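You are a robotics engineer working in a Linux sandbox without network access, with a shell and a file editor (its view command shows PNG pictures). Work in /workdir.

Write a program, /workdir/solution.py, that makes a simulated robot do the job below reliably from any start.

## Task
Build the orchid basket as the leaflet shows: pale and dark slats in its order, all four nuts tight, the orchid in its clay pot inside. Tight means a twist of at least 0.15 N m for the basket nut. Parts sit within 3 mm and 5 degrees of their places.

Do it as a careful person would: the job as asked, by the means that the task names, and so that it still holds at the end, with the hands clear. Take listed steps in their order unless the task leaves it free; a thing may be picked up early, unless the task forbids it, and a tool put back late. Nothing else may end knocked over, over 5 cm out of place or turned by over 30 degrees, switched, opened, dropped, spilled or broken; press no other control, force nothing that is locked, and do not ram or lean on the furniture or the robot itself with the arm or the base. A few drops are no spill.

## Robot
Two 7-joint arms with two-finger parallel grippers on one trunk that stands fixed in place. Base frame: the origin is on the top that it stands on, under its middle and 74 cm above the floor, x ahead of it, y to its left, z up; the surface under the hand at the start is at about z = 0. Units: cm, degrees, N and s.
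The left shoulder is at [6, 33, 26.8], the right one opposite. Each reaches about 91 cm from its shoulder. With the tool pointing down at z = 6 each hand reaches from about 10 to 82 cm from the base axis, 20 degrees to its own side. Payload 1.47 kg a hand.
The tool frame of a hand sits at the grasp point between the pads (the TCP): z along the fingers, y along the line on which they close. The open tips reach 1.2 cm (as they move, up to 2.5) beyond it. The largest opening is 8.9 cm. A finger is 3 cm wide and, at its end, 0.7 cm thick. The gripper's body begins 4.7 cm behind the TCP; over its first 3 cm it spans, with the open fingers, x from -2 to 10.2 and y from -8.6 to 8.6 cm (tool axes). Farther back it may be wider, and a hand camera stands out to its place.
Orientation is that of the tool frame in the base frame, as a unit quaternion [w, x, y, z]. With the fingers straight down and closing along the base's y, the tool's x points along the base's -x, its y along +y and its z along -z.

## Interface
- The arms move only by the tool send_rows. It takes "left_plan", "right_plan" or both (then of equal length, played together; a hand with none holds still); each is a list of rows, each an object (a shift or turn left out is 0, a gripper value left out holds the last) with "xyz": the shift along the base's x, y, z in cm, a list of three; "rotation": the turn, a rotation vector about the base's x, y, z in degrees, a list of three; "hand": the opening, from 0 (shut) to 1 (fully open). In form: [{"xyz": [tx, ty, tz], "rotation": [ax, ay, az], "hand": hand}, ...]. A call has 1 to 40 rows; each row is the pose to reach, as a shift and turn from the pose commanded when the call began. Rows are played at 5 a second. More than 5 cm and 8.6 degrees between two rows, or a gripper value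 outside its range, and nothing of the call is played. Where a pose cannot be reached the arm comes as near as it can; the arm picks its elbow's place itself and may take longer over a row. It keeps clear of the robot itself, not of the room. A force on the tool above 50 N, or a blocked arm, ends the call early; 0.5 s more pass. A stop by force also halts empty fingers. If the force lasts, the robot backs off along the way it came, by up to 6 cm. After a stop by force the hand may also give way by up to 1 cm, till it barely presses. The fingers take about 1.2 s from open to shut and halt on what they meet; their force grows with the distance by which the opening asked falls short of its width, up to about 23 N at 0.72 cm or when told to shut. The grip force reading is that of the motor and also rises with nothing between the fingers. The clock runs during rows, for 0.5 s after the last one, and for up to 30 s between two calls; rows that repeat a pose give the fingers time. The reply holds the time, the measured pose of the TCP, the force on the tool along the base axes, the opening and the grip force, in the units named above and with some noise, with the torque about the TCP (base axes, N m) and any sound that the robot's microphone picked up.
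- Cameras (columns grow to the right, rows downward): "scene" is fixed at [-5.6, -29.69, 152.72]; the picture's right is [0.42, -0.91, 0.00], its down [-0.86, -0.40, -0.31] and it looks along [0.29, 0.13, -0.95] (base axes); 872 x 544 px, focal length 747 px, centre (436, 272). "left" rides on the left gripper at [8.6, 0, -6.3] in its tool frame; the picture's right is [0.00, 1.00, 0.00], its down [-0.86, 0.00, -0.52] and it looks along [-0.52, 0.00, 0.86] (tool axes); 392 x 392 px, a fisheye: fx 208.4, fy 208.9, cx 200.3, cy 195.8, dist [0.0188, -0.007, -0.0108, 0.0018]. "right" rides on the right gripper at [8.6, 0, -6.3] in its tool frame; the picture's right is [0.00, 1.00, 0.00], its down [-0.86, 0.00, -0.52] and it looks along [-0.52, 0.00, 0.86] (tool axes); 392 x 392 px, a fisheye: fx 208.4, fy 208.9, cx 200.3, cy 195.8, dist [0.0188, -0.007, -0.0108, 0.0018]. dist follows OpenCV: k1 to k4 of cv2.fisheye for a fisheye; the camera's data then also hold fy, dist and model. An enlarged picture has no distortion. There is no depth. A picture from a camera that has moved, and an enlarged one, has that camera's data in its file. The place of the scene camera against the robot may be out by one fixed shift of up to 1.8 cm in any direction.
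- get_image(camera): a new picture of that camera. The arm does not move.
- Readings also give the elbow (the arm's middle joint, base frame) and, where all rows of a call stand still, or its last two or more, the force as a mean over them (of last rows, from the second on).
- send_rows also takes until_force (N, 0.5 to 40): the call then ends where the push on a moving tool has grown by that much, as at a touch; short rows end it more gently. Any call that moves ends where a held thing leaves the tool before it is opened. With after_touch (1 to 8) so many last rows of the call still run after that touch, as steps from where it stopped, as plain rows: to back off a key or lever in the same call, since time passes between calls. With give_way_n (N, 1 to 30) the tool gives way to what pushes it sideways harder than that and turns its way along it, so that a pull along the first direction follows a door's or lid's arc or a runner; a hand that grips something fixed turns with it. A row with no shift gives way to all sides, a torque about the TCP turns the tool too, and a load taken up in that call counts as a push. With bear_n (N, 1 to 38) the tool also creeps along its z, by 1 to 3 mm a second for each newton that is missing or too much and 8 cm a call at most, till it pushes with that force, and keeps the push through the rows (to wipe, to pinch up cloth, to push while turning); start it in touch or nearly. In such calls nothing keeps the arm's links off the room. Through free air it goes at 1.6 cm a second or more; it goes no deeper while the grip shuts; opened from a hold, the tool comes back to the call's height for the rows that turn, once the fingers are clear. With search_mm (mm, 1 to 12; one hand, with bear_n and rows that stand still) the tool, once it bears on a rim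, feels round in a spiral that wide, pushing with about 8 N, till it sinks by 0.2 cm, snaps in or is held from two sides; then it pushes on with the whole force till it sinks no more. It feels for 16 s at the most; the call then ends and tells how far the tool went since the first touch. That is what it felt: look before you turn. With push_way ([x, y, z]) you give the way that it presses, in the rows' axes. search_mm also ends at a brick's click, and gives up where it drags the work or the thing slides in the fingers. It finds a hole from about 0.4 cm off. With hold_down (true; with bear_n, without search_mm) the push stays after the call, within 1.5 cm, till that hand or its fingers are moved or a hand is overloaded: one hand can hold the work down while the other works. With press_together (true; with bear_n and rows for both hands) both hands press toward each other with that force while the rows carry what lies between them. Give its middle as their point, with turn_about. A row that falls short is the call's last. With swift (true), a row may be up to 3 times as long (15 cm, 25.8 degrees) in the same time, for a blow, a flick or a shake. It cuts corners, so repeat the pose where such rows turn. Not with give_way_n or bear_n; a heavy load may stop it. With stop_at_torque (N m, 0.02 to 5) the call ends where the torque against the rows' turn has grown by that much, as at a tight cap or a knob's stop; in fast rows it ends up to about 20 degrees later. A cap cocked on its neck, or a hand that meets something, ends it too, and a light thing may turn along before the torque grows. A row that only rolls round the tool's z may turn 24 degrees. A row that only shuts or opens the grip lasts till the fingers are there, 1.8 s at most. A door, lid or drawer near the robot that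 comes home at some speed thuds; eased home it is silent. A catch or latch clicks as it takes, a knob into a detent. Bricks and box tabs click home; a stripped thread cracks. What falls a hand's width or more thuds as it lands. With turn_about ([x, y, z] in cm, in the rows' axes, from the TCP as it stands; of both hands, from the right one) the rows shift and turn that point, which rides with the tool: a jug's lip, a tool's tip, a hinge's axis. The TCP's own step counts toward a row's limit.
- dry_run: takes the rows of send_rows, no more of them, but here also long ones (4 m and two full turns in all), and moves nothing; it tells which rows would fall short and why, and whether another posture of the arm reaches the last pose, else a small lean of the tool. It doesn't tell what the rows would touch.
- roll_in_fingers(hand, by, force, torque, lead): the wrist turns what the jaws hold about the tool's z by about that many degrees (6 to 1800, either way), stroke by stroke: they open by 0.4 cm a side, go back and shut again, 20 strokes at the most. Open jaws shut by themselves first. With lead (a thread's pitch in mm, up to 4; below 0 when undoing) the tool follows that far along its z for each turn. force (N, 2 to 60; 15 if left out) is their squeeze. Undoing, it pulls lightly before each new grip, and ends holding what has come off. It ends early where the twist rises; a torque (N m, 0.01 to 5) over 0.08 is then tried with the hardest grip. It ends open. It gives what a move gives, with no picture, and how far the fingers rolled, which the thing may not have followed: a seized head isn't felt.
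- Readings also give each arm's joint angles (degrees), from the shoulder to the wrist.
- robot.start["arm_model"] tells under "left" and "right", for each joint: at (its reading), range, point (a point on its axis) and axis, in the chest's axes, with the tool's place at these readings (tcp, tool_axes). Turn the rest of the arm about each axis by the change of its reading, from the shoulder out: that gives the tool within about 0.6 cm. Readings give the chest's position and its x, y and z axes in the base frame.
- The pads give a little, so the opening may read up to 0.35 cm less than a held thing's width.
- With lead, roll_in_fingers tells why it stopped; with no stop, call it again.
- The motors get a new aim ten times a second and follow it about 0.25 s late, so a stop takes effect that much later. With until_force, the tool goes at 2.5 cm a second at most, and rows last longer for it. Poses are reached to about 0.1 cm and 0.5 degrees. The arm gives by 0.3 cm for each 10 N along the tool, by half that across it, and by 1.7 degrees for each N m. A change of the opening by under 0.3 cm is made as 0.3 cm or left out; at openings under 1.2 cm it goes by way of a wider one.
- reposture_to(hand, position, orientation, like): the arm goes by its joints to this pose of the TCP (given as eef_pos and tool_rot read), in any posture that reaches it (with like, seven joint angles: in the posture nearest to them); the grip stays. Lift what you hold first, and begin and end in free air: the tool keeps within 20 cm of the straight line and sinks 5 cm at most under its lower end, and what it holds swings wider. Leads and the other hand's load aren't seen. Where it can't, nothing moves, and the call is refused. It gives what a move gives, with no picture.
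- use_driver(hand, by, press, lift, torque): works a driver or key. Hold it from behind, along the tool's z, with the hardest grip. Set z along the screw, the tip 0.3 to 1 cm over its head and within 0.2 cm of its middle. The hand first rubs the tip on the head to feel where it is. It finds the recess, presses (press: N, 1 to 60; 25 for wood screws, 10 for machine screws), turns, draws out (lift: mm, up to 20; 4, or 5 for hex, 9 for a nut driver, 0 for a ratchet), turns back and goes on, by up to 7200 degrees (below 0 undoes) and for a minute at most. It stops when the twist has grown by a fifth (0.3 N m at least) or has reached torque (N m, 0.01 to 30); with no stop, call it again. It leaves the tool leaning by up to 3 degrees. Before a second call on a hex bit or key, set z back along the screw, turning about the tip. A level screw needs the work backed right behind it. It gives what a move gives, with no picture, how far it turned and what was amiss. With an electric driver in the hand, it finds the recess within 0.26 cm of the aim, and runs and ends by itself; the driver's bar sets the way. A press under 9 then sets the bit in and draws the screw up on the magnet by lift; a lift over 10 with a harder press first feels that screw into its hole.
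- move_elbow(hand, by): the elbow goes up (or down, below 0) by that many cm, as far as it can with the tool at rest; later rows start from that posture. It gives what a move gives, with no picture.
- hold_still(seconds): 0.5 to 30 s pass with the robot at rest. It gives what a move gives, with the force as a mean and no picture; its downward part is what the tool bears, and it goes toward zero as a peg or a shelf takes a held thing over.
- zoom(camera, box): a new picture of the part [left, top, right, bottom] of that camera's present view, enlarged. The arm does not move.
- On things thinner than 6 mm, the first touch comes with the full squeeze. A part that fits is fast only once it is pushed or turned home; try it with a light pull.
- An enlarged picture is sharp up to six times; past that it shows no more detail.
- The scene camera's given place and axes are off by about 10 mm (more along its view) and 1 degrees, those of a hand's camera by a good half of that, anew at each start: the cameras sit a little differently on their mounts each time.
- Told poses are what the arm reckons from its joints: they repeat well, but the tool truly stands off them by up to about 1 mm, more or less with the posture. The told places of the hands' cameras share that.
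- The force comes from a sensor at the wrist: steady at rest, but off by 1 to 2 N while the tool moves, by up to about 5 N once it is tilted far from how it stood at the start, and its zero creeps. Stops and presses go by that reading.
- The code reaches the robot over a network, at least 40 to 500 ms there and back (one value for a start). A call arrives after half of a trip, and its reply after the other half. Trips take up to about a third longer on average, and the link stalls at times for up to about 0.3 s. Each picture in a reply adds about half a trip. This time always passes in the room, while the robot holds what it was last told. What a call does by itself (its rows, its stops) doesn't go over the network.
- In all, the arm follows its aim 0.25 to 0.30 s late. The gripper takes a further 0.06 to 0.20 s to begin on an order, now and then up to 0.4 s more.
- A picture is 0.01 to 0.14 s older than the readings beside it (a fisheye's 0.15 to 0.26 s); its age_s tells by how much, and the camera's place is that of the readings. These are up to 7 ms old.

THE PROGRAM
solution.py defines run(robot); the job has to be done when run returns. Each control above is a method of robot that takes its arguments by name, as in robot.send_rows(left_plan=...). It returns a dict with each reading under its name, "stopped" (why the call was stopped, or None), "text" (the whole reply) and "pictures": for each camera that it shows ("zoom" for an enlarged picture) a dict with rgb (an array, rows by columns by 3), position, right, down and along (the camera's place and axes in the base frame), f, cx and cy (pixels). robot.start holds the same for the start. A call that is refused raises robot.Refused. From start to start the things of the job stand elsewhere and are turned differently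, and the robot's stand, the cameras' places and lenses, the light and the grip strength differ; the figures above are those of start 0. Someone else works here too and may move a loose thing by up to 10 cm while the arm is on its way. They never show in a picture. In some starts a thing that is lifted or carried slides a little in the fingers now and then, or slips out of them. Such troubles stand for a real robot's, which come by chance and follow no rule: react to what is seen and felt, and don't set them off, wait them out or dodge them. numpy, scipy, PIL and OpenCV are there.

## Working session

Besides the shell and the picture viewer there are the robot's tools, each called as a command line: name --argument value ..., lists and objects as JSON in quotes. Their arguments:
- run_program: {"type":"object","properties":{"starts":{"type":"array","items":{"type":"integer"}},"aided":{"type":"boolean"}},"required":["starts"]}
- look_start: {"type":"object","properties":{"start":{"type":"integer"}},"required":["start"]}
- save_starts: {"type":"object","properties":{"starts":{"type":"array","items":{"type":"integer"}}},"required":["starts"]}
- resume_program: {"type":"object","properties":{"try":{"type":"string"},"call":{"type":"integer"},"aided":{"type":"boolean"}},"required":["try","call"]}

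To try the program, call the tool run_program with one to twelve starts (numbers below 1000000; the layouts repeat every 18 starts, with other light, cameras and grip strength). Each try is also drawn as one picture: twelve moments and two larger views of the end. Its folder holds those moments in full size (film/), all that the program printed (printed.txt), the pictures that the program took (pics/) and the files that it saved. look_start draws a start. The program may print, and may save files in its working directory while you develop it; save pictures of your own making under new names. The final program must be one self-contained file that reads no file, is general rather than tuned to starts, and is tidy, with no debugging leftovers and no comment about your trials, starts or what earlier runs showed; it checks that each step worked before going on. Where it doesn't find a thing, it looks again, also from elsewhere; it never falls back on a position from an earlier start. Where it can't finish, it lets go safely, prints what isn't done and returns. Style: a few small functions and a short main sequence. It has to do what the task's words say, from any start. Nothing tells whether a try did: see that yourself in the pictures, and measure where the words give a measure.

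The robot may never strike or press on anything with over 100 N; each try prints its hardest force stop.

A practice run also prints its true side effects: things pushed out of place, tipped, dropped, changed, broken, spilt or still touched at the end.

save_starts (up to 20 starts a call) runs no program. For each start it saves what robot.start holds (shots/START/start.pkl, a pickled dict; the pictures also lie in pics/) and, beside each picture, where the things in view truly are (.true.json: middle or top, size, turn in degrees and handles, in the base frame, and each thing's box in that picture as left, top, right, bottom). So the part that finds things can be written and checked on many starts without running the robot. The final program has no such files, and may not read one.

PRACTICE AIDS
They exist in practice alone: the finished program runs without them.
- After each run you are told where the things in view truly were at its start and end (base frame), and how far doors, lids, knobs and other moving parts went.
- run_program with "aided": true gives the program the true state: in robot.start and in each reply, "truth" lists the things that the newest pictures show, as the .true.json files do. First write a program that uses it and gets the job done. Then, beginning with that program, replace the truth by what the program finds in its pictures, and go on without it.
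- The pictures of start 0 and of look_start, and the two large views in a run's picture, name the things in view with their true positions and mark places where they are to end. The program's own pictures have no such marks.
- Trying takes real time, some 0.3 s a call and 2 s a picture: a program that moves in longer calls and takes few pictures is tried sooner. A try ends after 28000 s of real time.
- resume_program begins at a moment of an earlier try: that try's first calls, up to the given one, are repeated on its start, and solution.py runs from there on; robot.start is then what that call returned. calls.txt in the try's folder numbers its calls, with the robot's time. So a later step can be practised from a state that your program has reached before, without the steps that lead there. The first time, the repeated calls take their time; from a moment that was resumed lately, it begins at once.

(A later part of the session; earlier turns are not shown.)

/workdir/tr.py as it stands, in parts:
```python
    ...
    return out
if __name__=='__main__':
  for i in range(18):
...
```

View /workdir/runs/003_start0/film.png

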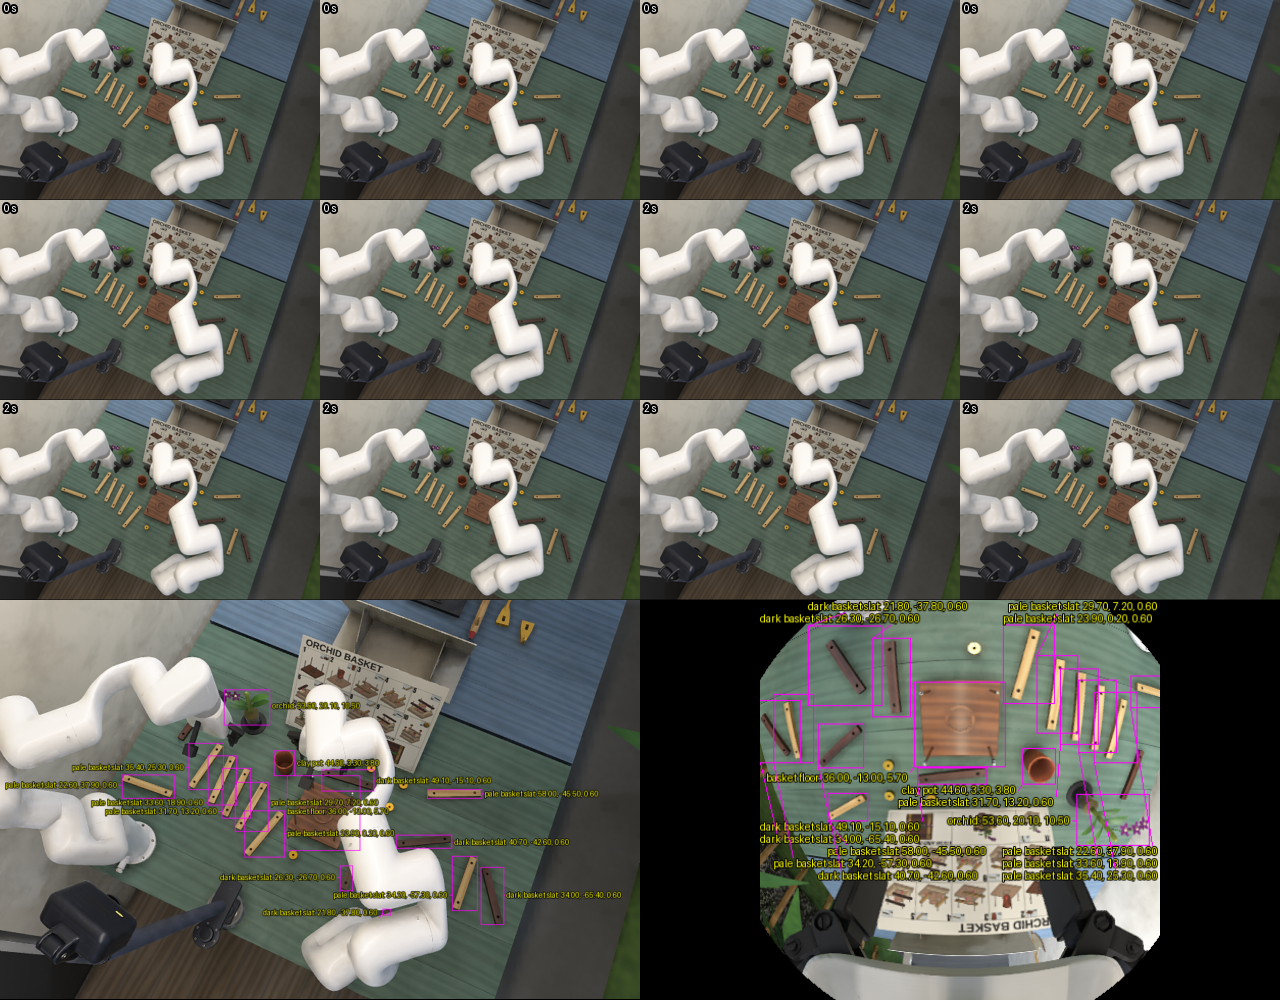

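```bash
cd /workdir; cat > tile.py <<'E'
import sys,cv2,numpy as np
def tile(files,out,cols=3,scale=1.0,label=True):
    ims=[]
    for f in files:
        im=cv2.imread(f) if isinstance(f,str) else f
        if scale!=1: im=cv2.resize(im,None,fx=scale,fy=scale,interpolation=cv2.INTER_CUBIC if scale>1 else cv2.INTER_AREA)
        im=im.copy()
        if label and isinstance(f,str): cv2.putText(im,f.split('/')[-1][:-4],(3,12),0,0.4,(0,0,255),1)
        ims.append(im)
    h=max(i.shape[0] for i in ims); w=max(i.shape[1] for i in ims)
    rows=(len(ims)+cols-1)//cols
    M=np.zeros((rows*h,cols*w,3),np.uint8)
    for k,i in enumerate(ims): M[k//cols*h:k//cols*h+i.shape[0],k%cols*w:k%cols*w+i.shape[1]]=i
    cv2.imwrite(out,M)
if __name__=='__main__':
    tile(sys.argv[3:],'v/t.png',int(sys.argv[1]),float(sys.argv[2]))
E
python3 tile.py 2 1.6 runs/003_start0/pics/00[3-6]_zoom.png
```

```text
(no output)
```

View /workdir/v/t.png

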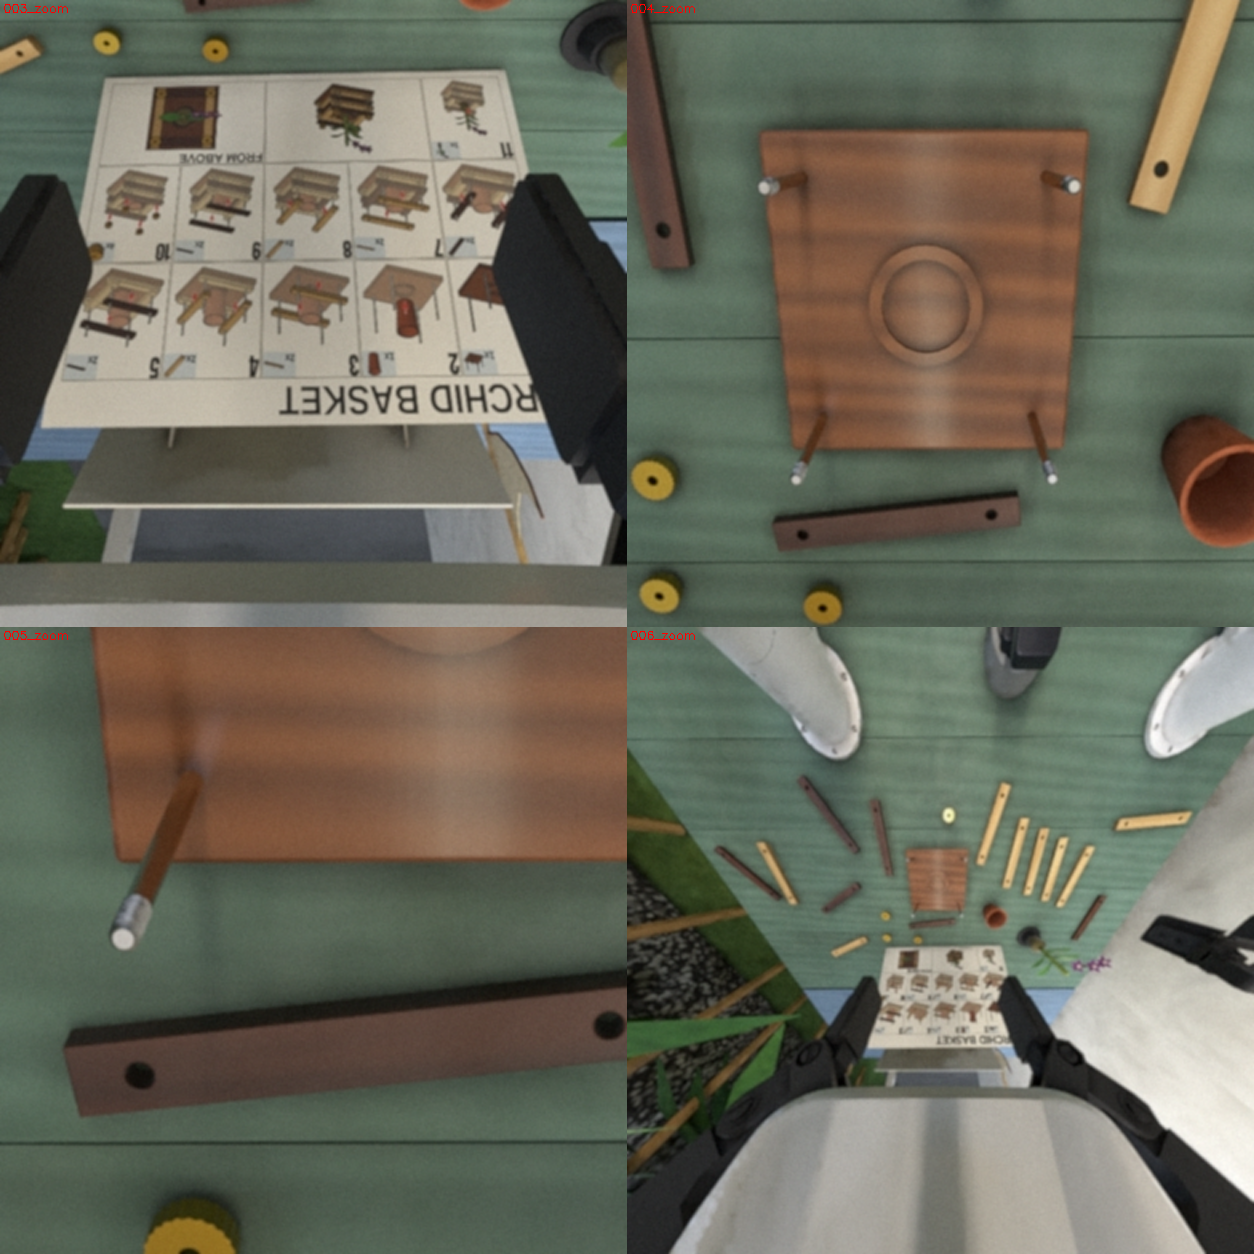

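```bash
cd /workdir; cat > solution.py <<'E'
def run(robot):
    robot.send_rows(right_plan=[{"xyz":[-i*0.5,-i*3,0]} for i in range(1,9)], left_plan=[{"xyz":[-i*0.5,i*2,0]} for i in range(1,9)])
    for b in ([325,0,470,90],[460,0,605,90],[325,75,470,165],[460,75,605,165]):
        robot.zoom(camera='scene',box=b)
E
```

```text
(no output)
```

run_program --starts '[12]'

```text
start 12: the program ran to its end; ended at 4 s after 5 calls; force stops 0; side effects: none; picture: runs/004_start12/film.png
truly, at the start (base frame, cm): basket floor middle [28.2, -10.7, 5.7], turned -90.0 degrees; clay pot middle [50.1, 14.2, 3.8], turned 69.0 degrees; orchid middle [48.8, 28.0, 10.5], turned -75.0 degrees; pale basket slat middle [27.9, 11.6, 0.6], turned 4.0 degrees; pale basket slat middle [21.1, 3.6, 0.6], turned -5.0 degrees; pale basket slat middle [32.5, 22.8, 0.6], turned -30.0 degrees; pale basket slat middle [30.1, 49.3, 0.6], turned -175.0 degrees; dark basket slat middle [41.1, -10.1, 0.6], turned 80.0 degrees; dark basket slat middle [33.9, -23.1, 0.6], turned 3.0 degrees; dark basket slat middle [47.1, -26.2, 0.6], turned 93.0 degrees; dark basket slat middle [25.6, -29.2, 0.6], turned 5.0 degrees; pale basket slat middle [30.8, 30.5, 0.6], turned -1.0 degrees; pale basket slat middle [23.8, 37.9, 0.6], turned 16.0 degrees; pale basket slat middle [55.3, -35.2, 0.6], turned -120.0 degrees; pale basket slat middle [39.3, -43.2, 0.6], turned -171.0 degrees; dark basket slat middle [19.9, -37.8, 0.6], turned 165.0 degrees
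truly, at the end (base frame, cm): basket floor middle [28.2, -10.7, 5.7], turned -90.0 degrees; clay pot middle [50.1, 14.2, 3.8], turned 69.0 degrees; orchid middle [48.8, 28.0, 10.5], turned -75.0 degrees; pale basket slat middle [27.9, 11.6, 0.6], turned 4.0 degrees; pale basket slat middle [21.1, 3.6, 0.6], turned -5.0 degrees; pale basket slat middle [32.5, 22.8, 0.6], turned -30.0 degrees; pale basket slat middle [30.1, 49.3, 0.6], turned -175.0 degrees; dark basket slat middle [41.1, -10.1, 0.6], turned 80.0 degrees; dark basket slat middle [33.9, -23.1, 0.6], turned 3.0 degrees; dark basket slat middle [47.1, -26.2, 0.6], turned 93.0 degrees; dark basket slat middle [25.6, -29.2, 0.6], turned 5.0 degrees; pale basket slat middle [30.8, 30.5, 0.6], turned -1.0 degrees; pale basket slat middle [23.8, 37.9, 0.6], turned 16.0 degrees; pale basket slat middle [55.3, -35.2, 0.6], turned -120.0 degrees; pale basket slat middle [39.3, -43.2, 0.6], turned -171.0 degrees; dark basket slat middle [19.9, -37.8, 0.6], turned 165.0 degrees
```

```bash
cd /workdir; python3 tile.py 2 1 runs/004_start12/pics/00[2-5]_zoom.png
```

```text
(no output)
```

View /workdir/v/t.png

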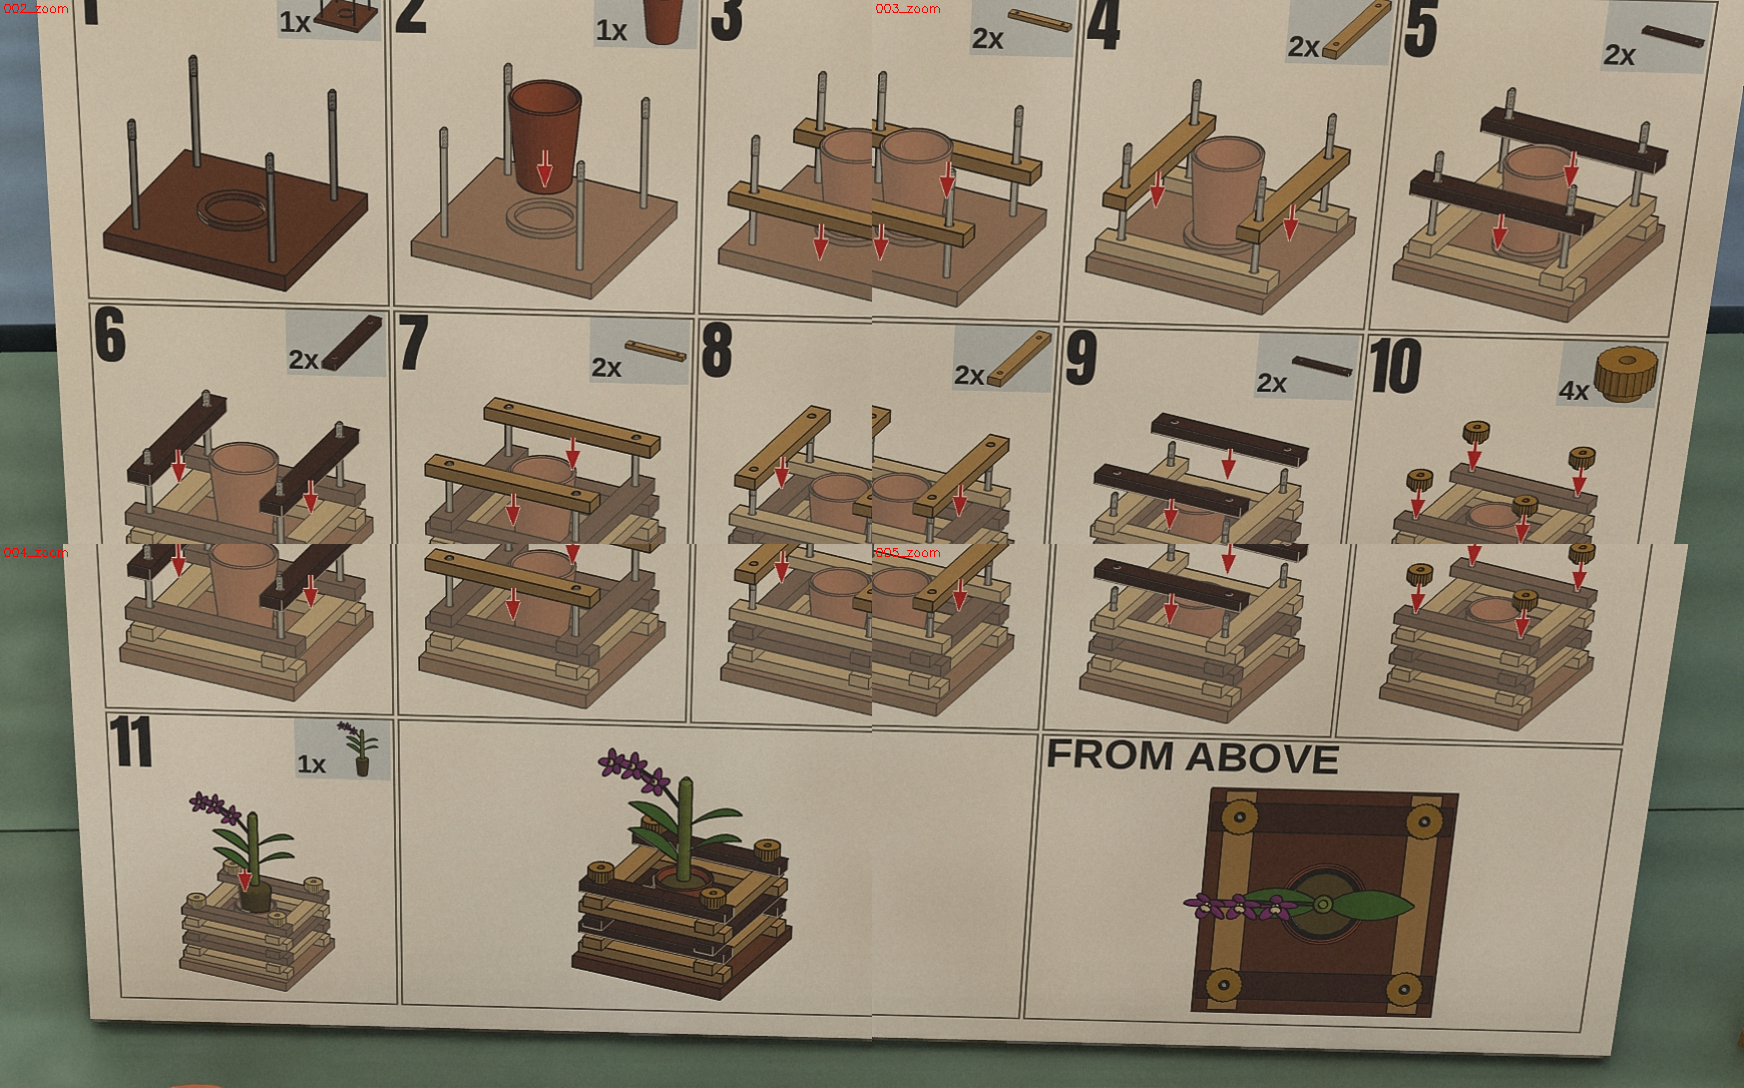

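```bash
cd /workdir
cat > chk.py <<'E'
import pickle,numpy as np,cv2
from scipy.spatial.transform import Rotation as R
ims=[]
for i in range(18):
    s=pickle.load(open(f'shots/{i}/start.pkl','rb'))
    for h in ('left','right'):
        p=s['pictures'][h]; m=s['arm_model'][h]
        T=np.array(m['tool_axes']).T
        C=np.array([p['right'],p['down'],p['along']]).T
        if i<4: print(i,h,np.round(T.T@(p['position']-s[h+'_eef_pos']),2),np.round((T.T@C).T.ravel(),4),p['cx'],p['cy'])
        if i<6: ims.append(p['rgb'][:,:,::-1])
from tile import tile
tile(ims,'v/t.png',4,1)
E
python3 chk.py
```

```text
0 left [ 8.61 -0.02 -6.37] [ 1.000e-04  1.000e+00  8.000e-04 -8.557e-01  4.000e-04 -5.174e-01
 -5.174e-01 -6.000e-04  8.557e-01] 200.3 195.8
0 right [ 8.68  0.02 -6.35] [ 1.000e-04  1.000e+00  7.000e-04 -8.557e-01  5.000e-04 -5.175e-01
 -5.175e-01 -5.000e-04  8.557e-01] 200.3 195.8
1 left [ 8.62  0.03 -6.33] [-2.000e-04  1.000e+00 -0.000e+00 -8.554e-01 -2.000e-04 -5.182e-01
 -5.182e-01 -1.000e-04  8.554e-01] 200.3 195.8
1 right [ 8.59  0.05 -6.37] [-1.000e-04  1.000e+00  2.000e-04 -8.551e-01 -0.000e+00 -5.184e-01
 -5.184e-01 -2.000e-04  8.551e-01] 200.3 195.8
2 left [ 8.61 -0.   -6.38] [-1.700e-03  1.000e+00  5.000e-04 -8.554e-01 -1.200e-03 -5.180e-01
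 -5.180e-01 -1.300e-03  8.554e-01] 200.3 195.8
2 right [ 8.92 -0.06 -6.21] [-2.100e-03  1.000e+00  6.000e-04 -8.553e-01 -1.500e-03 -5.180e-01
 -5.180e-01 -1.700e-03  8.553e-01] 200.3 195.8
3 left [ 8.59 -0.03 -6.38] [ 1.000e-04  1.000e+00 -7.000e-04 -8.554e-01 -3.000e-04 -5.180e-01
 -5.180e-01  7.000e-04  8.554e-01] 200.3 195.8
3 right [ 8.68  0.07 -6.35] [ 3.000e-04  1.000e+00 -5.000e-04 -8.554e-01 -1.000e-04 -5.179e-01
 -5.179e-01  5.000e-04  8.554e-01] 200.3 195.8
```

View /workdir/v/t.png

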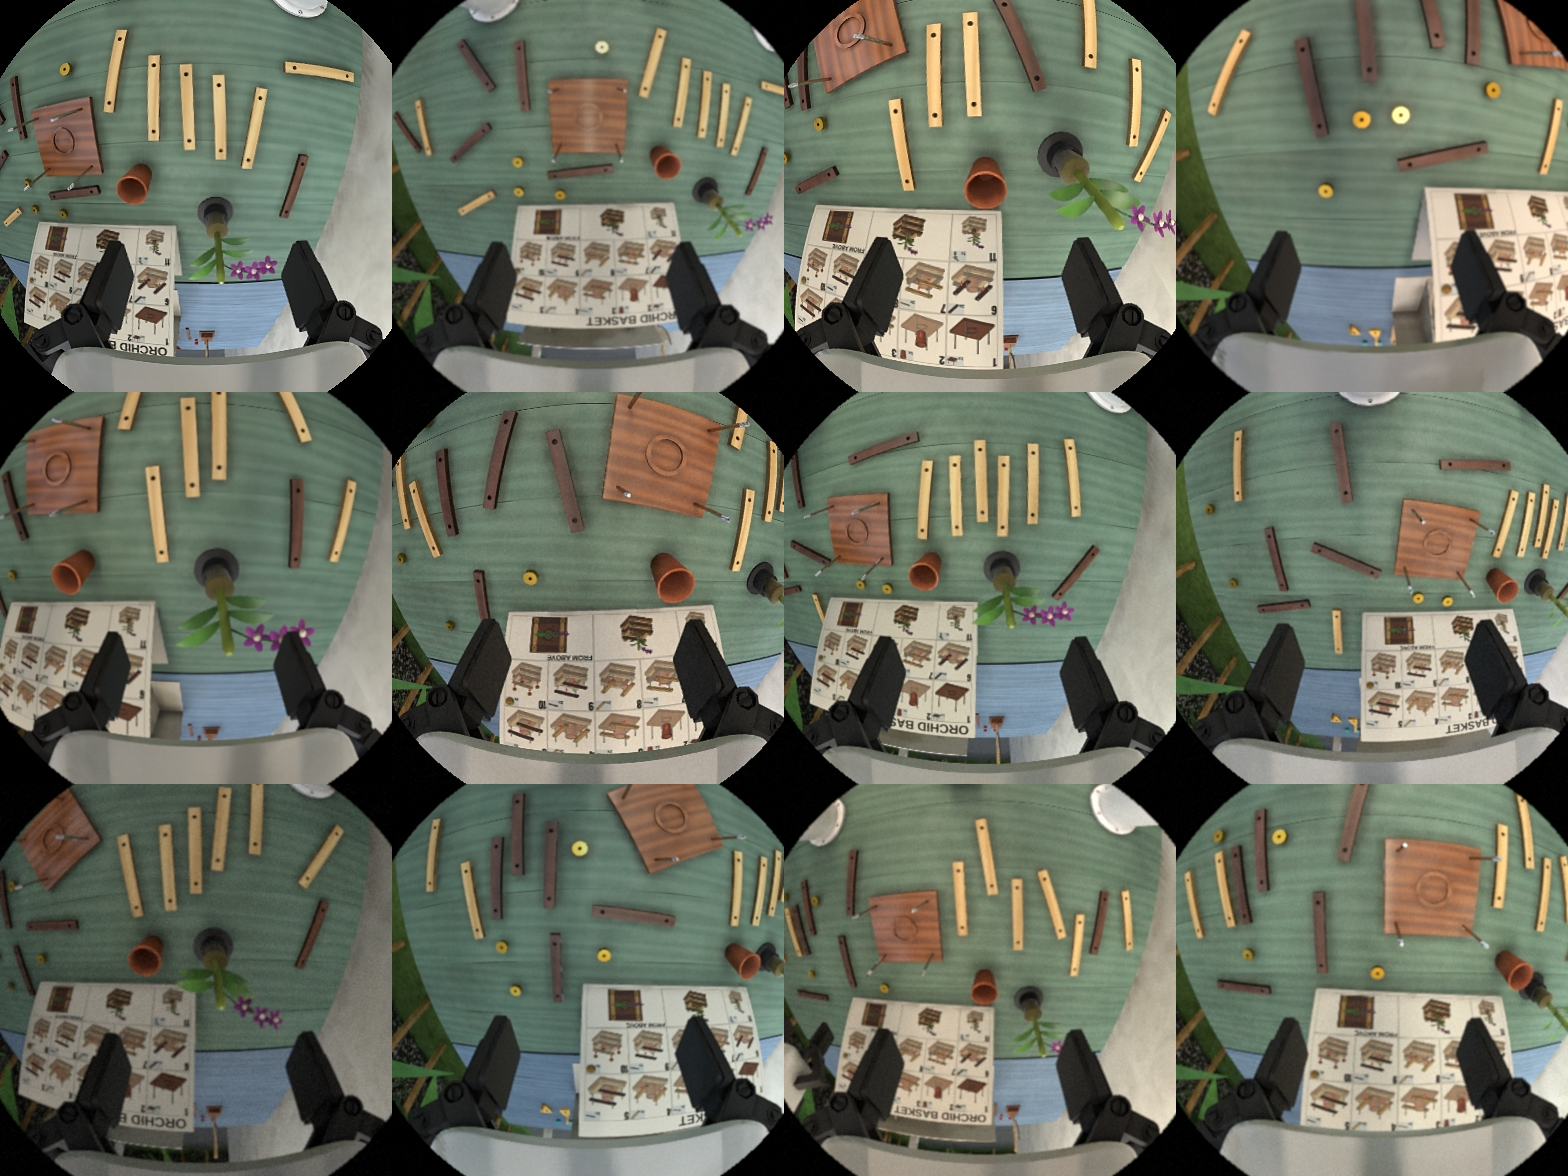

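```bash
cd /workdir; python3 - <<'E'
import pickle,numpy as np
for i in range(18):
    s=pickle.load(open(f'shots/{i}/start.pkl','rb'))
    o=[]
    for h in ('left','right'):
        p=s['pictures'][h]; m=s['arm_model'][h]
        T=np.array(m['tool_axes']).T
        o.append((np.round(T.T@(p['position']-s[h+'_eef_pos']),2).tolist(), np.round(np.array(m['tcp'])+s['chest position']-s[h+'_eef_pos'],2).tolist(), s[h+'_tool_rot']))
    print(i,o)
E
cat > lib0.py <<'E'
import numpy as np, cv2, time, pickle
from scipy.spatial.transform import Rotation as Rot
SH={'left':np.array([6.,33.]),'right':np.array([6.,-33.])}
def wrap(a,p=360.): return (a+p/2)%p-p/2
def down(yaw,pitch=0.):
    return Rot.from_euler('z',yaw,degrees=True)*Rot.from_euler('x',180,degrees=True)*Rot.from_euler('y',pitch,degrees=True)
class Rig:
    def __init__(s,robot):
        s.robot=robot; s.r=dict(robot.start); s.log=[]
    def call(s,name,**kw):
        r=getattr(s.robot,name)(**kw); s.r.update(r); return r
class Arm:
    def __init__(s,rig,side): s.rig=rig; s.side=side; s.sh=SH[side]
    def read(s,k): return np.array(s.rig.r[s.side+'_'+k])
    @property
    def pos(s): return s.read('eef_pos')
    @property
    def rot(s): return Rot.from_quat(np.roll(s.read('tool_rot'),-1))
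    @property
    def yaw(s):
        y=s.rot.apply([0,1,0]); return np.degrees(np.arctan2(y[0],-y[1]))
    @property
    def pitch(s):
        return (down(s.yaw).inv()*s.rot).as_rotvec(degrees=True)[1]
    def polar(s,p):
        d=np.asarray(p[:2])-s.sh; return np.hypot(*d),np.degrees(np.arctan2(d[1],d[0]))
    def twist(s):
        j=s.read('joint angles')[6]*(1 if s.side=='left' else -1)
        return j+wrap(s.yaw-s.polar(s.pos)[1]-j)
    def play(s,poses,hand=None,**kw):
        while poses:
            p0,r0=s.pos,s.rot; rows=[]
            for p,r in poses[:40]:
                v=(r*r0.inv()).as_rotvec(degrees=True)
                if np.linalg.norm(v)>165: break
                row={'xyz':(p-p0).tolist(),'rotation':v.tolist()}
                if hand is not None: row['hand']=hand
                rows.append(row)
            poses=poses[len(rows):]
            r=s.rig.call('send_rows',**{s.side+'_plan':rows},**kw)
            if r['stopped']: print('STOP',r['stopped']); break
        return r
    def swing(s,p,yaw,pitch=0,hand=None,**kw):
        r0,a0=s.polar(s.pos); r1,a1=s.polar(p); y0=a0+s.twist(); y1=a1+wrap(yaw-a1)
        A=np.array([r0,a0,s.pos[2],y0,s.pitch]);B=np.array([r1,a1,p[2],y1,pitch])
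        d=B-A
        n=int(max(np.linalg.norm([d[0],np.radians(d[1])*max(r0,r1),d[2]])/4.5,np.hypot(d[3],d[4])/8))+1
        poses=[]
        for k in range(1,n+1):
            r,a,z,y,t=A+d*k/n
            poses.append((np.array([*(s.sh+r*np.array([np.cos(np.radians(a)),np.sin(np.radians(a))])),z]),down(y,t)))
        return s.play(poses,hand,**kw)
    def line(s,p,rot=None,step=4.,hand=None,**kw):
        p=np.asarray(p,float); rot=s.rot if rot is None else rot
        v=(rot*s.rot.inv()).as_rotvec()
        n=int(max(np.linalg.norm(p-s.pos)/step,np.degrees(np.linalg.norm(v))/8))+1
        return s.play([(s.pos+(p-s.pos)*k/n,Rot.from_rotvec(v*k/n)*s.rot) for k in range(1,n+1)],hand,**kw)
    def grip(s,w): return s.rig.call('send_rows',**{s.side+'_plan':[{'hand':w/8.9}]})
    def shot(s,tag,box=None,cam=None):
        cam=cam or s.side
        r=s.rig.call('get_image',camera=cam) if box is None else s.rig.call('zoom',camera=cam,box=[float(b) for b in box])
        p=r['pictures'][cam if box is None else 'zoom']
        s.rig.log.append(dict(p,tag=tag,side=cam,pos=s.pos,quat=s.read('tool_rot'),joints=s.read('joint angles'),width=s.read('grip_width')))
        return p
    def show(s,tag=''):
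        print(tag,'t',s.rig.r['t'],'real %.1f'%(time.time()-T0),s.pos,'yaw %.1f'%s.yaw,'tw %.0f'%s.twist(),'J',s.read('joint angles'),'el',s.read('elbow'),'F',s.read('force'),'w',s.read('grip_width'),s.read('grasp_force'))
T0=time.time()
E
cat > exp1.py <<'E'
def run(robot):
    rig=Rig(robot); L=Arm(rig,'left'); R=Arm(rig,'right')
    T=robot.start['truth']
    fl=[t for t in T if t['name']=='basket floor'][0]['centre']
    R.swing([30,-33,36],-90); R.show('park'); R.shot('survey')
    R.swing([40,-33,36],0); R.show('park'); R.shot('survey')
    L.swing([30,30,36],90); L.show(); L.shot('survey')
    L.swing([40,25,36],0); L.show(); L.shot('survey')
    c=np.array([30,13.])
    for yaw,z,pitch in ((0,14,0),(-90,14,0),(-170,14,0),(90,14,0),(45,8,0),(0,5,0),(0,12,20),(0,12,-20)):
        L.swing([*c,z],yaw,pitch); L.show('cal'); L.shot('cal')
    L.swing([*c,25],0)
    L.swing([28,33,36],0)
    for yaw in (0,90,180,-90):
        u=np.array([-np.sin(np.radians(yaw)),np.cos(np.radians(yaw))])
        R.swing([*(np.array(fl[:2])+6.3*u),20],yaw); R.line(R.pos-[0,0,6]);R.show('rod'); R.shot('rod')
        R.line(R.pos+[0,0,6])
    R.shot('side',[100,100,200,200],cam='left')
    pickle.dump(rig.log,open('log.pkl','wb'))
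E
cat lib0.py exp1.py > solution.py
```

```text
0 [([8.61, -0.02, -6.37], [-0.01, -0.02, 0.03], [0.0, 0.0, 1.0, 0.0]), ([8.68, 0.02, -6.35], [0.0, -0.01, 0.01], [0.001, 0.0, 1.0, 0.0])]
1 [([8.62, 0.03, -6.33], [-0.0, 0.03, -0.01], [0.001, 0.0, 1.0, 0.0]), ([8.59, 0.05, -6.37], [0.02, 0.0, 0.02], [0.0, 0.0, 1.0, 0.0])]
2 [([8.61, -0.0, -6.38], [0.02, -0.03, 0.01], [0.0, 0.0, 1.0, 0.0]), ([8.92, -0.06, -6.21], [0.01, -0.01, 0.0], [0.001, 0.0, 1.0, 0.001])]
3 [([8.59, -0.03, -6.38], [-0.02, 0.0, 0.02], [0.0, 0.0, 1.0, 0.0]), ([8.68, 0.07, -6.35], [-0.04, 0.0, 0.0], [0.0, 0.001, 1.0, -0.001])]
4 [([8.65, 0.01, -6.37], [0.0, 0.0, 0.01], [0.0, 0.0, 1.0, 0.0]), ([8.6, 0.08, -6.34], [0.0, 0.02, 0.0], [0.001, 0.0, 1.0, -0.001])]
5 [([8.6, -0.01, -6.36], [0.0, -0.01, 0.0], [0.001, 0.0, 1.0, 0.0]), ([8.71, 0.04, -6.39], [-0.01, -0.01, 0.01], [0.001, 0.0, 1.0, 0.0])]
6 [([8.62, 0.01, -6.35], [0.01, -0.01, -0.01], [0.0, 0.0, 1.0, 0.0]), ([8.52, 0.02, -6.37], [0.01, 0.0, 0.0], [0.0, 0.0, 1.0, 0.0])]
7 [([8.6, 0.0, -6.34], [0.02, 0.02, 0.02], [0.0, 0.0, 1.0, 0.0]), ([8.71, 0.06, -6.37], [-0.02, 0.02, 0.03], [0.0, -0.001, 1.0, 0.0])]
8 [([8.63, 0.02, -6.39], [-0.03, 0.0, 0.0], [0.001, 0.001, 1.0, 0.001]), ([8.6, 0.09, -6.39], [-0.01, 0.01, -0.01], [0.001, -0.002, 1.0, 0.0])]
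9 [([8.6, -0.01, -6.41], [0.0, 0.01, 0.03], [0.0, 0.0, 1.0, 0.0]), ([8.56, 0.11, -6.37], [0.0, 0.02, 0.0], [0.0, -0.001, 1.0, -0.003])]
10 [([8.64, -0.01, -6.35], [-0.04, 0.0, 0.0], [0.0, 0.0, 1.0, 0.0]), ([8.64, 0.08, -6.38], [-0.03, 0.0, -0.01], [0.0, -0.001, 1.0, -0.002])]
11 [([8.62, 0.01, -6.35], [0.01, 0.02, 0.02], [0.0, 0.0, 1.0, 0.0]), ([8.61, 0.06, -6.38], [0.02, 0.01, 0.02], [-0.001, 0.001, 1.0, 0.0])]
12 [([8.63, -0.02, -6.36], [0.0, -0.01, 0.01], [0.0, 0.0, 1.0, 0.0]), ([8.58, 0.08, -6.38], [0.0, 0.01, 0.03], [0.0, 0.0, 1.0, 0.0])]
13 [([8.63, -0.0, -6.36], [-0.02, -0.01, 0.0], [0.001, -0.001, 1.0, 0.0]), ([8.79, -0.07, -6.32], [0.0, 0.01, 0.01], [0.001, -0.004, 1.0, 0.0])]
14 [([8.62, -0.02, -6.37], [0.01, 0.01, 0.03], [0.0, 0.0, 1.0, 0.0]), ([8.59, 0.07, -6.37], [0.0, 0.01, 0.03], [0.0, 0.0, 1.0, 0.0])]
15 [([8.46, 0.0, -6.03], [-0.01, 0.02, 0.01], [0.0, 0.0, 1.0, 0.0]), ([8.67, 0.05, -6.37], [-0.03, 0.02, 0.01], [0.0, 0.0, 1.0, 0.0])]
16 [([8.62, -0.0, -6.36], [0.02, -0.01, -0.01], [0.0, 0.0, 1.0, 0.0]), ([8.59, -0.07, -6.38], [0.02, 0.0, 0.0], [0.0, 0.0, 1.0, 0.0])]
17 [([8.53, 0.0, -6.27], [0.01, 0.0, -0.01], [0.0, 0.0, 1.0, 0.0]), ([8.68, 0.07, -6.36], [0.02, 0.0, -0.02], [0.0, 0.0, 1.0, 0.0])]
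```

run_program --starts '[0]' --aided true

```text
start 0: the program ran to its end; ended at 80 s after 47 calls; force stops 0; side effects: none; picture: runs/005_start0/film.png
truly, at the start (base frame, cm): basket floor middle [36.0, -13.0, 5.7], turned -90.0 degrees; clay pot middle [44.6, 3.3, 3.8], turned -12.0 degrees; orchid middle [53.6, 20.1, 10.5], turned -62.0 degrees; pale basket slat middle [23.9, 0.2, 0.6], turned -13.0 degrees; pale basket slat middle [29.7, 7.2, 0.6], turned -3.0 degrees; pale basket slat middle [31.7, 13.2, 0.6], turned -178.0 degrees; pale basket slat middle [22.6, 37.9, 0.6], turned -85.0 degrees; dark basket slat middle [26.3, -26.7, 0.6], turned 2.0 degrees; dark basket slat middle [49.1, -15.1, 0.6], turned 96.0 degrees; dark basket slat middle [21.8, -37.8, 0.6], turned 30.0 degrees; dark basket slat middle [34.0, -65.4, 0.6], turned -147.0 degrees; pale basket slat middle [33.6, 18.9, 0.6], turned 3.0 degrees; pale basket slat middle [35.4, 25.3, 0.6], turned -6.0 degrees; pale basket slat middle [58.0, -45.5, 0.6], turned -65.0 degrees; pale basket slat middle [34.2, -57.3, 0.6], turned 1.0 degrees; dark basket slat middle [40.7, -42.6, 0.6], turned -60.0 degrees
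truly, at the end (base frame, cm): basket floor middle [36.0, -13.0, 5.7], turned -90.0 degrees; clay pot middle [44.6, 3.3, 3.8], turned -12.0 degrees; orchid middle [53.6, 20.1, 10.5], turned -62.0 degrees; pale basket slat middle [23.9, 0.2, 0.6], turned -13.0 degrees; pale basket slat middle [29.7, 7.2, 0.6], turned -3.0 degrees; pale basket slat middle [31.7, 13.2, 0.6], turned -178.0 degrees; pale basket slat middle [22.6, 37.9, 0.6], turned -85.0 degrees; dark basket slat middle [26.3, -26.7, 0.6], turned 2.0 degrees; dark basket slat middle [49.1, -15.1, 0.6], turned 96.0 degrees; dark basket slat middle [21.8, -37.8, 0.6], turned 30.0 degrees; dark basket slat middle [34.0, -65.4, 0.6], turned -147.0 degrees; pale basket slat middle [33.6, 18.9, 0.6], turned 3.0 degrees; pale basket slat middle [35.4, 25.3, 0.6], turned -6.0 degrees; pale basket slat middle [58.0, -45.5, 0.6], turned -65.0 degrees; pale basket slat middle [34.2, -57.3, 0.6], turned 1.0 degrees; dark basket slat middle [40.7, -42.6, 0.6], turned -60.0 degrees
0.01 -33.    36.05] yaw -90.3 tw -90 J [-13.4 -46.2   7.7 132.2   5.6  93.9  82.6] el [-10.91 -28.2   50.82] F [ 0.  -0.2 -0.3] w 8.87 0.0
park t 11.7 real 15.6 [ 40.   -32.95  35.99] yaw 0.5 tw 0 J [  9.1 -26.7  -6.8 120.5  -2.9  85.9   2.8] el [ -2.3  -34.99  55.29] F [ 0.  -0.3 -0.4] w 8.87 0.2
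 t 20.4 real 27.0 [29.99 29.93 36.01] yaw 90.2 tw 97 J [-26.5 -49.9  18.7 132.   14.5  95.9  77.5] el [-10.41  22.9   49.51] F [0.1 0.1 0. ] w 8.87 0.1
 t 23.7 real 31.0 [40.08 25.03 36.  ] yaw -0.1 tw 13 J [ -3.9 -25.3  13.2 118.9   5.2  85.8   7.6] el [-1.8  31.29 55.49] F [-0.4  0.1  0.2] w 8.87 0.1
cal t 26.1 real 35.1 [29.89 13.04 13.95] yaw -0.1 tw 40 J [  6.8 -28.3  33.7 155.2  19.6  50.8  24.4] el [-4.31 31.29 54.7 ] F [-0.6  0.2 -0.4] w 8.87 0.1
cal t 29.4 real 40.0 [30.08 12.99 14.05] yaw -89.8 tw -50 J [ 23.9 -24.6  16.1 155.3   8.7  48.9 -57. ] el [-1.51 34.7  55.52] F [-0.1 -0.5  0.4] w 8.87 0.0
cal t 32.7 real 43.8 [29.93 12.99 13.98] yaw -170.1 tw -130 J [  38.4  -23.8    1.5  155.6    0.8   48.5 -130.8] el [ 0.4  37.29 55.69] F [-0.2 -0.1  0.1] w 8.87 0.1
cal t 41.0 real 53.6 [29.98 13.04 13.97] yaw 90.1 tw 130 J [-11.  -36.3  50.4 153.9  33.5  56.2 103.2] el [-7.59 26.21 52.41] F [-0.2 -0.1  0.3] w 8.87 0.0
cal t 43.1 real 56.2 [30.   12.96  7.97] yaw 45.0 tw 85 J [ -6.5 -20.5  50.1 158.5  25.8  38.2  66. ] el [-0.6  28.21 55.42] F [-0.2  0.2  0.2] w 8.87 0.0
cal t 45.2 real 59.3 [29.94 12.96  4.99] yaw -0.3 tw 40 J [ -1.5 -11.1  44.7 160.5  16.9  28.3  27.4] el [ 4.12 29.33 56.29] F [-0.1  0.4 -0.1] w 8.87 0.2
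cal t 46.7 real 61.4 [30.01 13.11 12.05] yaw 0.3 tw 40 J [  9.8 -39.9  47.1 169.3  25.1  29.2  32.1] el [-10.5   31.89  51.6 ] F [0. 0. 0.] w 8.87 0.2
cal t 48.9 real 64.1 [30.09 12.94 11.94] yaw 0.1 tw 40 J [ -1.9  -8.5  34.3 142.4  16.9  63.3  21.4] el [ 6.09 29.97 56.39] F [0.  0.1 0.1] w 8.87 0.0
rod t 56.5 real 73.2 [36.04 -6.69 13.98] yaw 0.2 tw -41 J [ 21.2  -6.5  19.8 139.3   3.1  46.9  38.6] el [  6.81 -30.8   56.49] F [ 0.  -0.4 -0.3] w 8.87 0.0
rod t 62.1 real 80.3 [ 29.72 -13.02  14.04] yaw 89.6 tw 49 J [ 37.6 -24.6   2.6 156.1   1.3  48.4 -50.5] el [  0.   -37.32  55.59] F [-0.1 -0.3  0. ] w 8.87 0.0
rod t 67.6 real 86.5 [ 36.04 -19.3   13.91] yaw -179.9 tw 156 J [  49.2  -21.7  -24.8  152.3  -12.1   48.2 -146. ] el [  3.51 -39.3   55.8 ] F [ 0.4 -0.4 -0.5] w 8.87 0.1
rod t 78.3 real 97.2 [ 42.31 -12.97  13.97] yaw -89.8 tw -119 J [ 13.2  -3.3  15.5 136.2   1.7  47.2 117.5] el [  8.9 -30.9  56.3] F [ 0.1 -0.5  0. ] w 8.87 0.1
```

```bash
cd /workdir; d=$(ls -d runs/* | tail -1); cat $d/printed.txt; ls $d; python3 tile.py 4 1 $(ls $d/pics/*.png | tail -n +4 | head -16)
```

```text
park t 8.2 real 9.2 [ 30.01 -33.    36.05] yaw -90.3 tw -90 J [-13.4 -46.2   7.7 132.2   5.6  93.9  82.6] el [-10.91 -28.2   50.82] F [ 0.  -0.2 -0.3] w 8.87 0.0
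park t 11.7 real 15.6 [ 40.   -32.95  35.99] yaw 0.5 tw 0 J [  9.1 -26.7  -6.8 120.5  -2.9  85.9   2.8] el [ -2.3  -34.99  55.29] F [ 0.  -0.3 -0.4] w 8.87 0.2
 t 20.4 real 27.0 [29.99 29.93 36.01] yaw 90.2 tw 97 J [-26.5 -49.9  18.7 132.   14.5  95.9  77.5] el [-10.41  22.9   49.51] F [0.1 0.1 0. ] w 8.87 0.1
 t 23.7 real 31.0 [40.08 25.03 36.  ] yaw -0.1 tw 13 J [ -3.9 -25.3  13.2 118.9   5.2  85.8   7.6] el [-1.8  31.29 55.49] F [-0.4  0.1  0.2] w 8.87 0.1
cal t 26.1 real 35.1 [29.89 13.04 13.95] yaw -0.1 tw 40 J [  6.8 -28.3  33.7 155.2  19.6  50.8  24.4] el [-4.31 31.29 54.7 ] F [-0.6  0.2 -0.4] w 8.87 0.1
cal t 29.4 real 40.0 [30.08 12.99 14.05] yaw -89.8 tw -50 J [ 23.9 -24.6  16.1 155.3   8.7  48.9 -57. ] el [-1.51 34.7  55.52] F [-0.1 -0.5  0.4] w 8.87 0.0
cal t 32.7 real 43.8 [29.93 12.99 13.98] yaw -170.1 tw -130 J [  38.4  -23.8    1.5  155.6    0.8   48.5 -130.8] el [ 0.4  37.29 55.69] F [-0.2 -0.1  0.1] w 8.87 0.1
cal t 41.0 real 53.6 [29.98 13.04 13.97] yaw 90.1 tw 130 J [-11.  -36.3  50.4 153.9  33.5  56.2 103.2] el [-7.59 26.21 52.41] F [-0.2 -0.1  0.3] w 8.87 0.0
cal t 43.1 real 56.2 [30.   12.96  7.97] yaw 45.0 tw 85 J [ -6.5 -20.5  50.1 158.5  25.8  38.2  66. ] el [-0.6  28.21 55.42] F [-0.2  0.2  0.2] w 8.87 0.0
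cal t 45.2 real 59.3 [29.94 12.96  4.99] yaw -0.3 tw 40 J [ -1.5 -11.1  44.7 160.5  16.9  28.3  27.4] el [ 4.12 29.33 56.29] F [-0.1  0.4 -0.1] w 8.87 0.2
cal t 46.7 real 61.4 [30.01 13.11 12.05] yaw 0.3 tw 40 J [  9.8 -39.9  47.1 169.3  25.1  29.2  32.1] el [-10.5   31.89  51.6 ] F [0. 0. 0.] w 8.87 0.2
cal t 48.9 real 64.1 [30.09 12.94 11.94] yaw 0.1 tw 40 J [ -1.9  -8.5  34.3 142.4  16.9  63.3  21.4] el [ 6.09 29.97 56.39] F [0.  0.1 0.1] w 8.87 0.0
rod t 56.5 real 73.2 [36.04 -6.69 13.98] yaw 0.2 tw -41 J [ 21.2  -6.5  19.8 139.3   3.1  46.9  38.6] el [  6.81 -30.8   56.49] F [ 0.  -0.4 -0.3] w 8.87 0.0
rod t 62.1 real 80.3 [ 29.72 -13.02  14.04] yaw 89.6 tw 49 J [ 37.6 -24.6   2.6 156.1   1.3  48.4 -50.5] el [  0.   -37.32  55.59] F [-0.1 -0.3  0. ] w 8.87 0.0
rod t 67.6 real 86.5 [ 36.04 -19.3   13.91] yaw -179.9 tw 156 J [  49.2  -21.7  -24.8  152.3  -12.1   48.2 -146. ] el [  3.51 -39.3   55.8 ] F [ 0.4 -0.4 -0.5] w 8.87 0.1
rod t 78.3 real 97.2 [ 42.31 -12.97  13.97] yaw -89.8 tw -119 J [ 13.2  -3.3  15.5 136.2   1.7  47.2 117.5] el [  8.9 -30.9  56.3] F [ 0.1 -0.5  0. ] w 8.87 0.1
calls.txt
film
film.png
log.pkl
pics
printed.txt
solution.py
```

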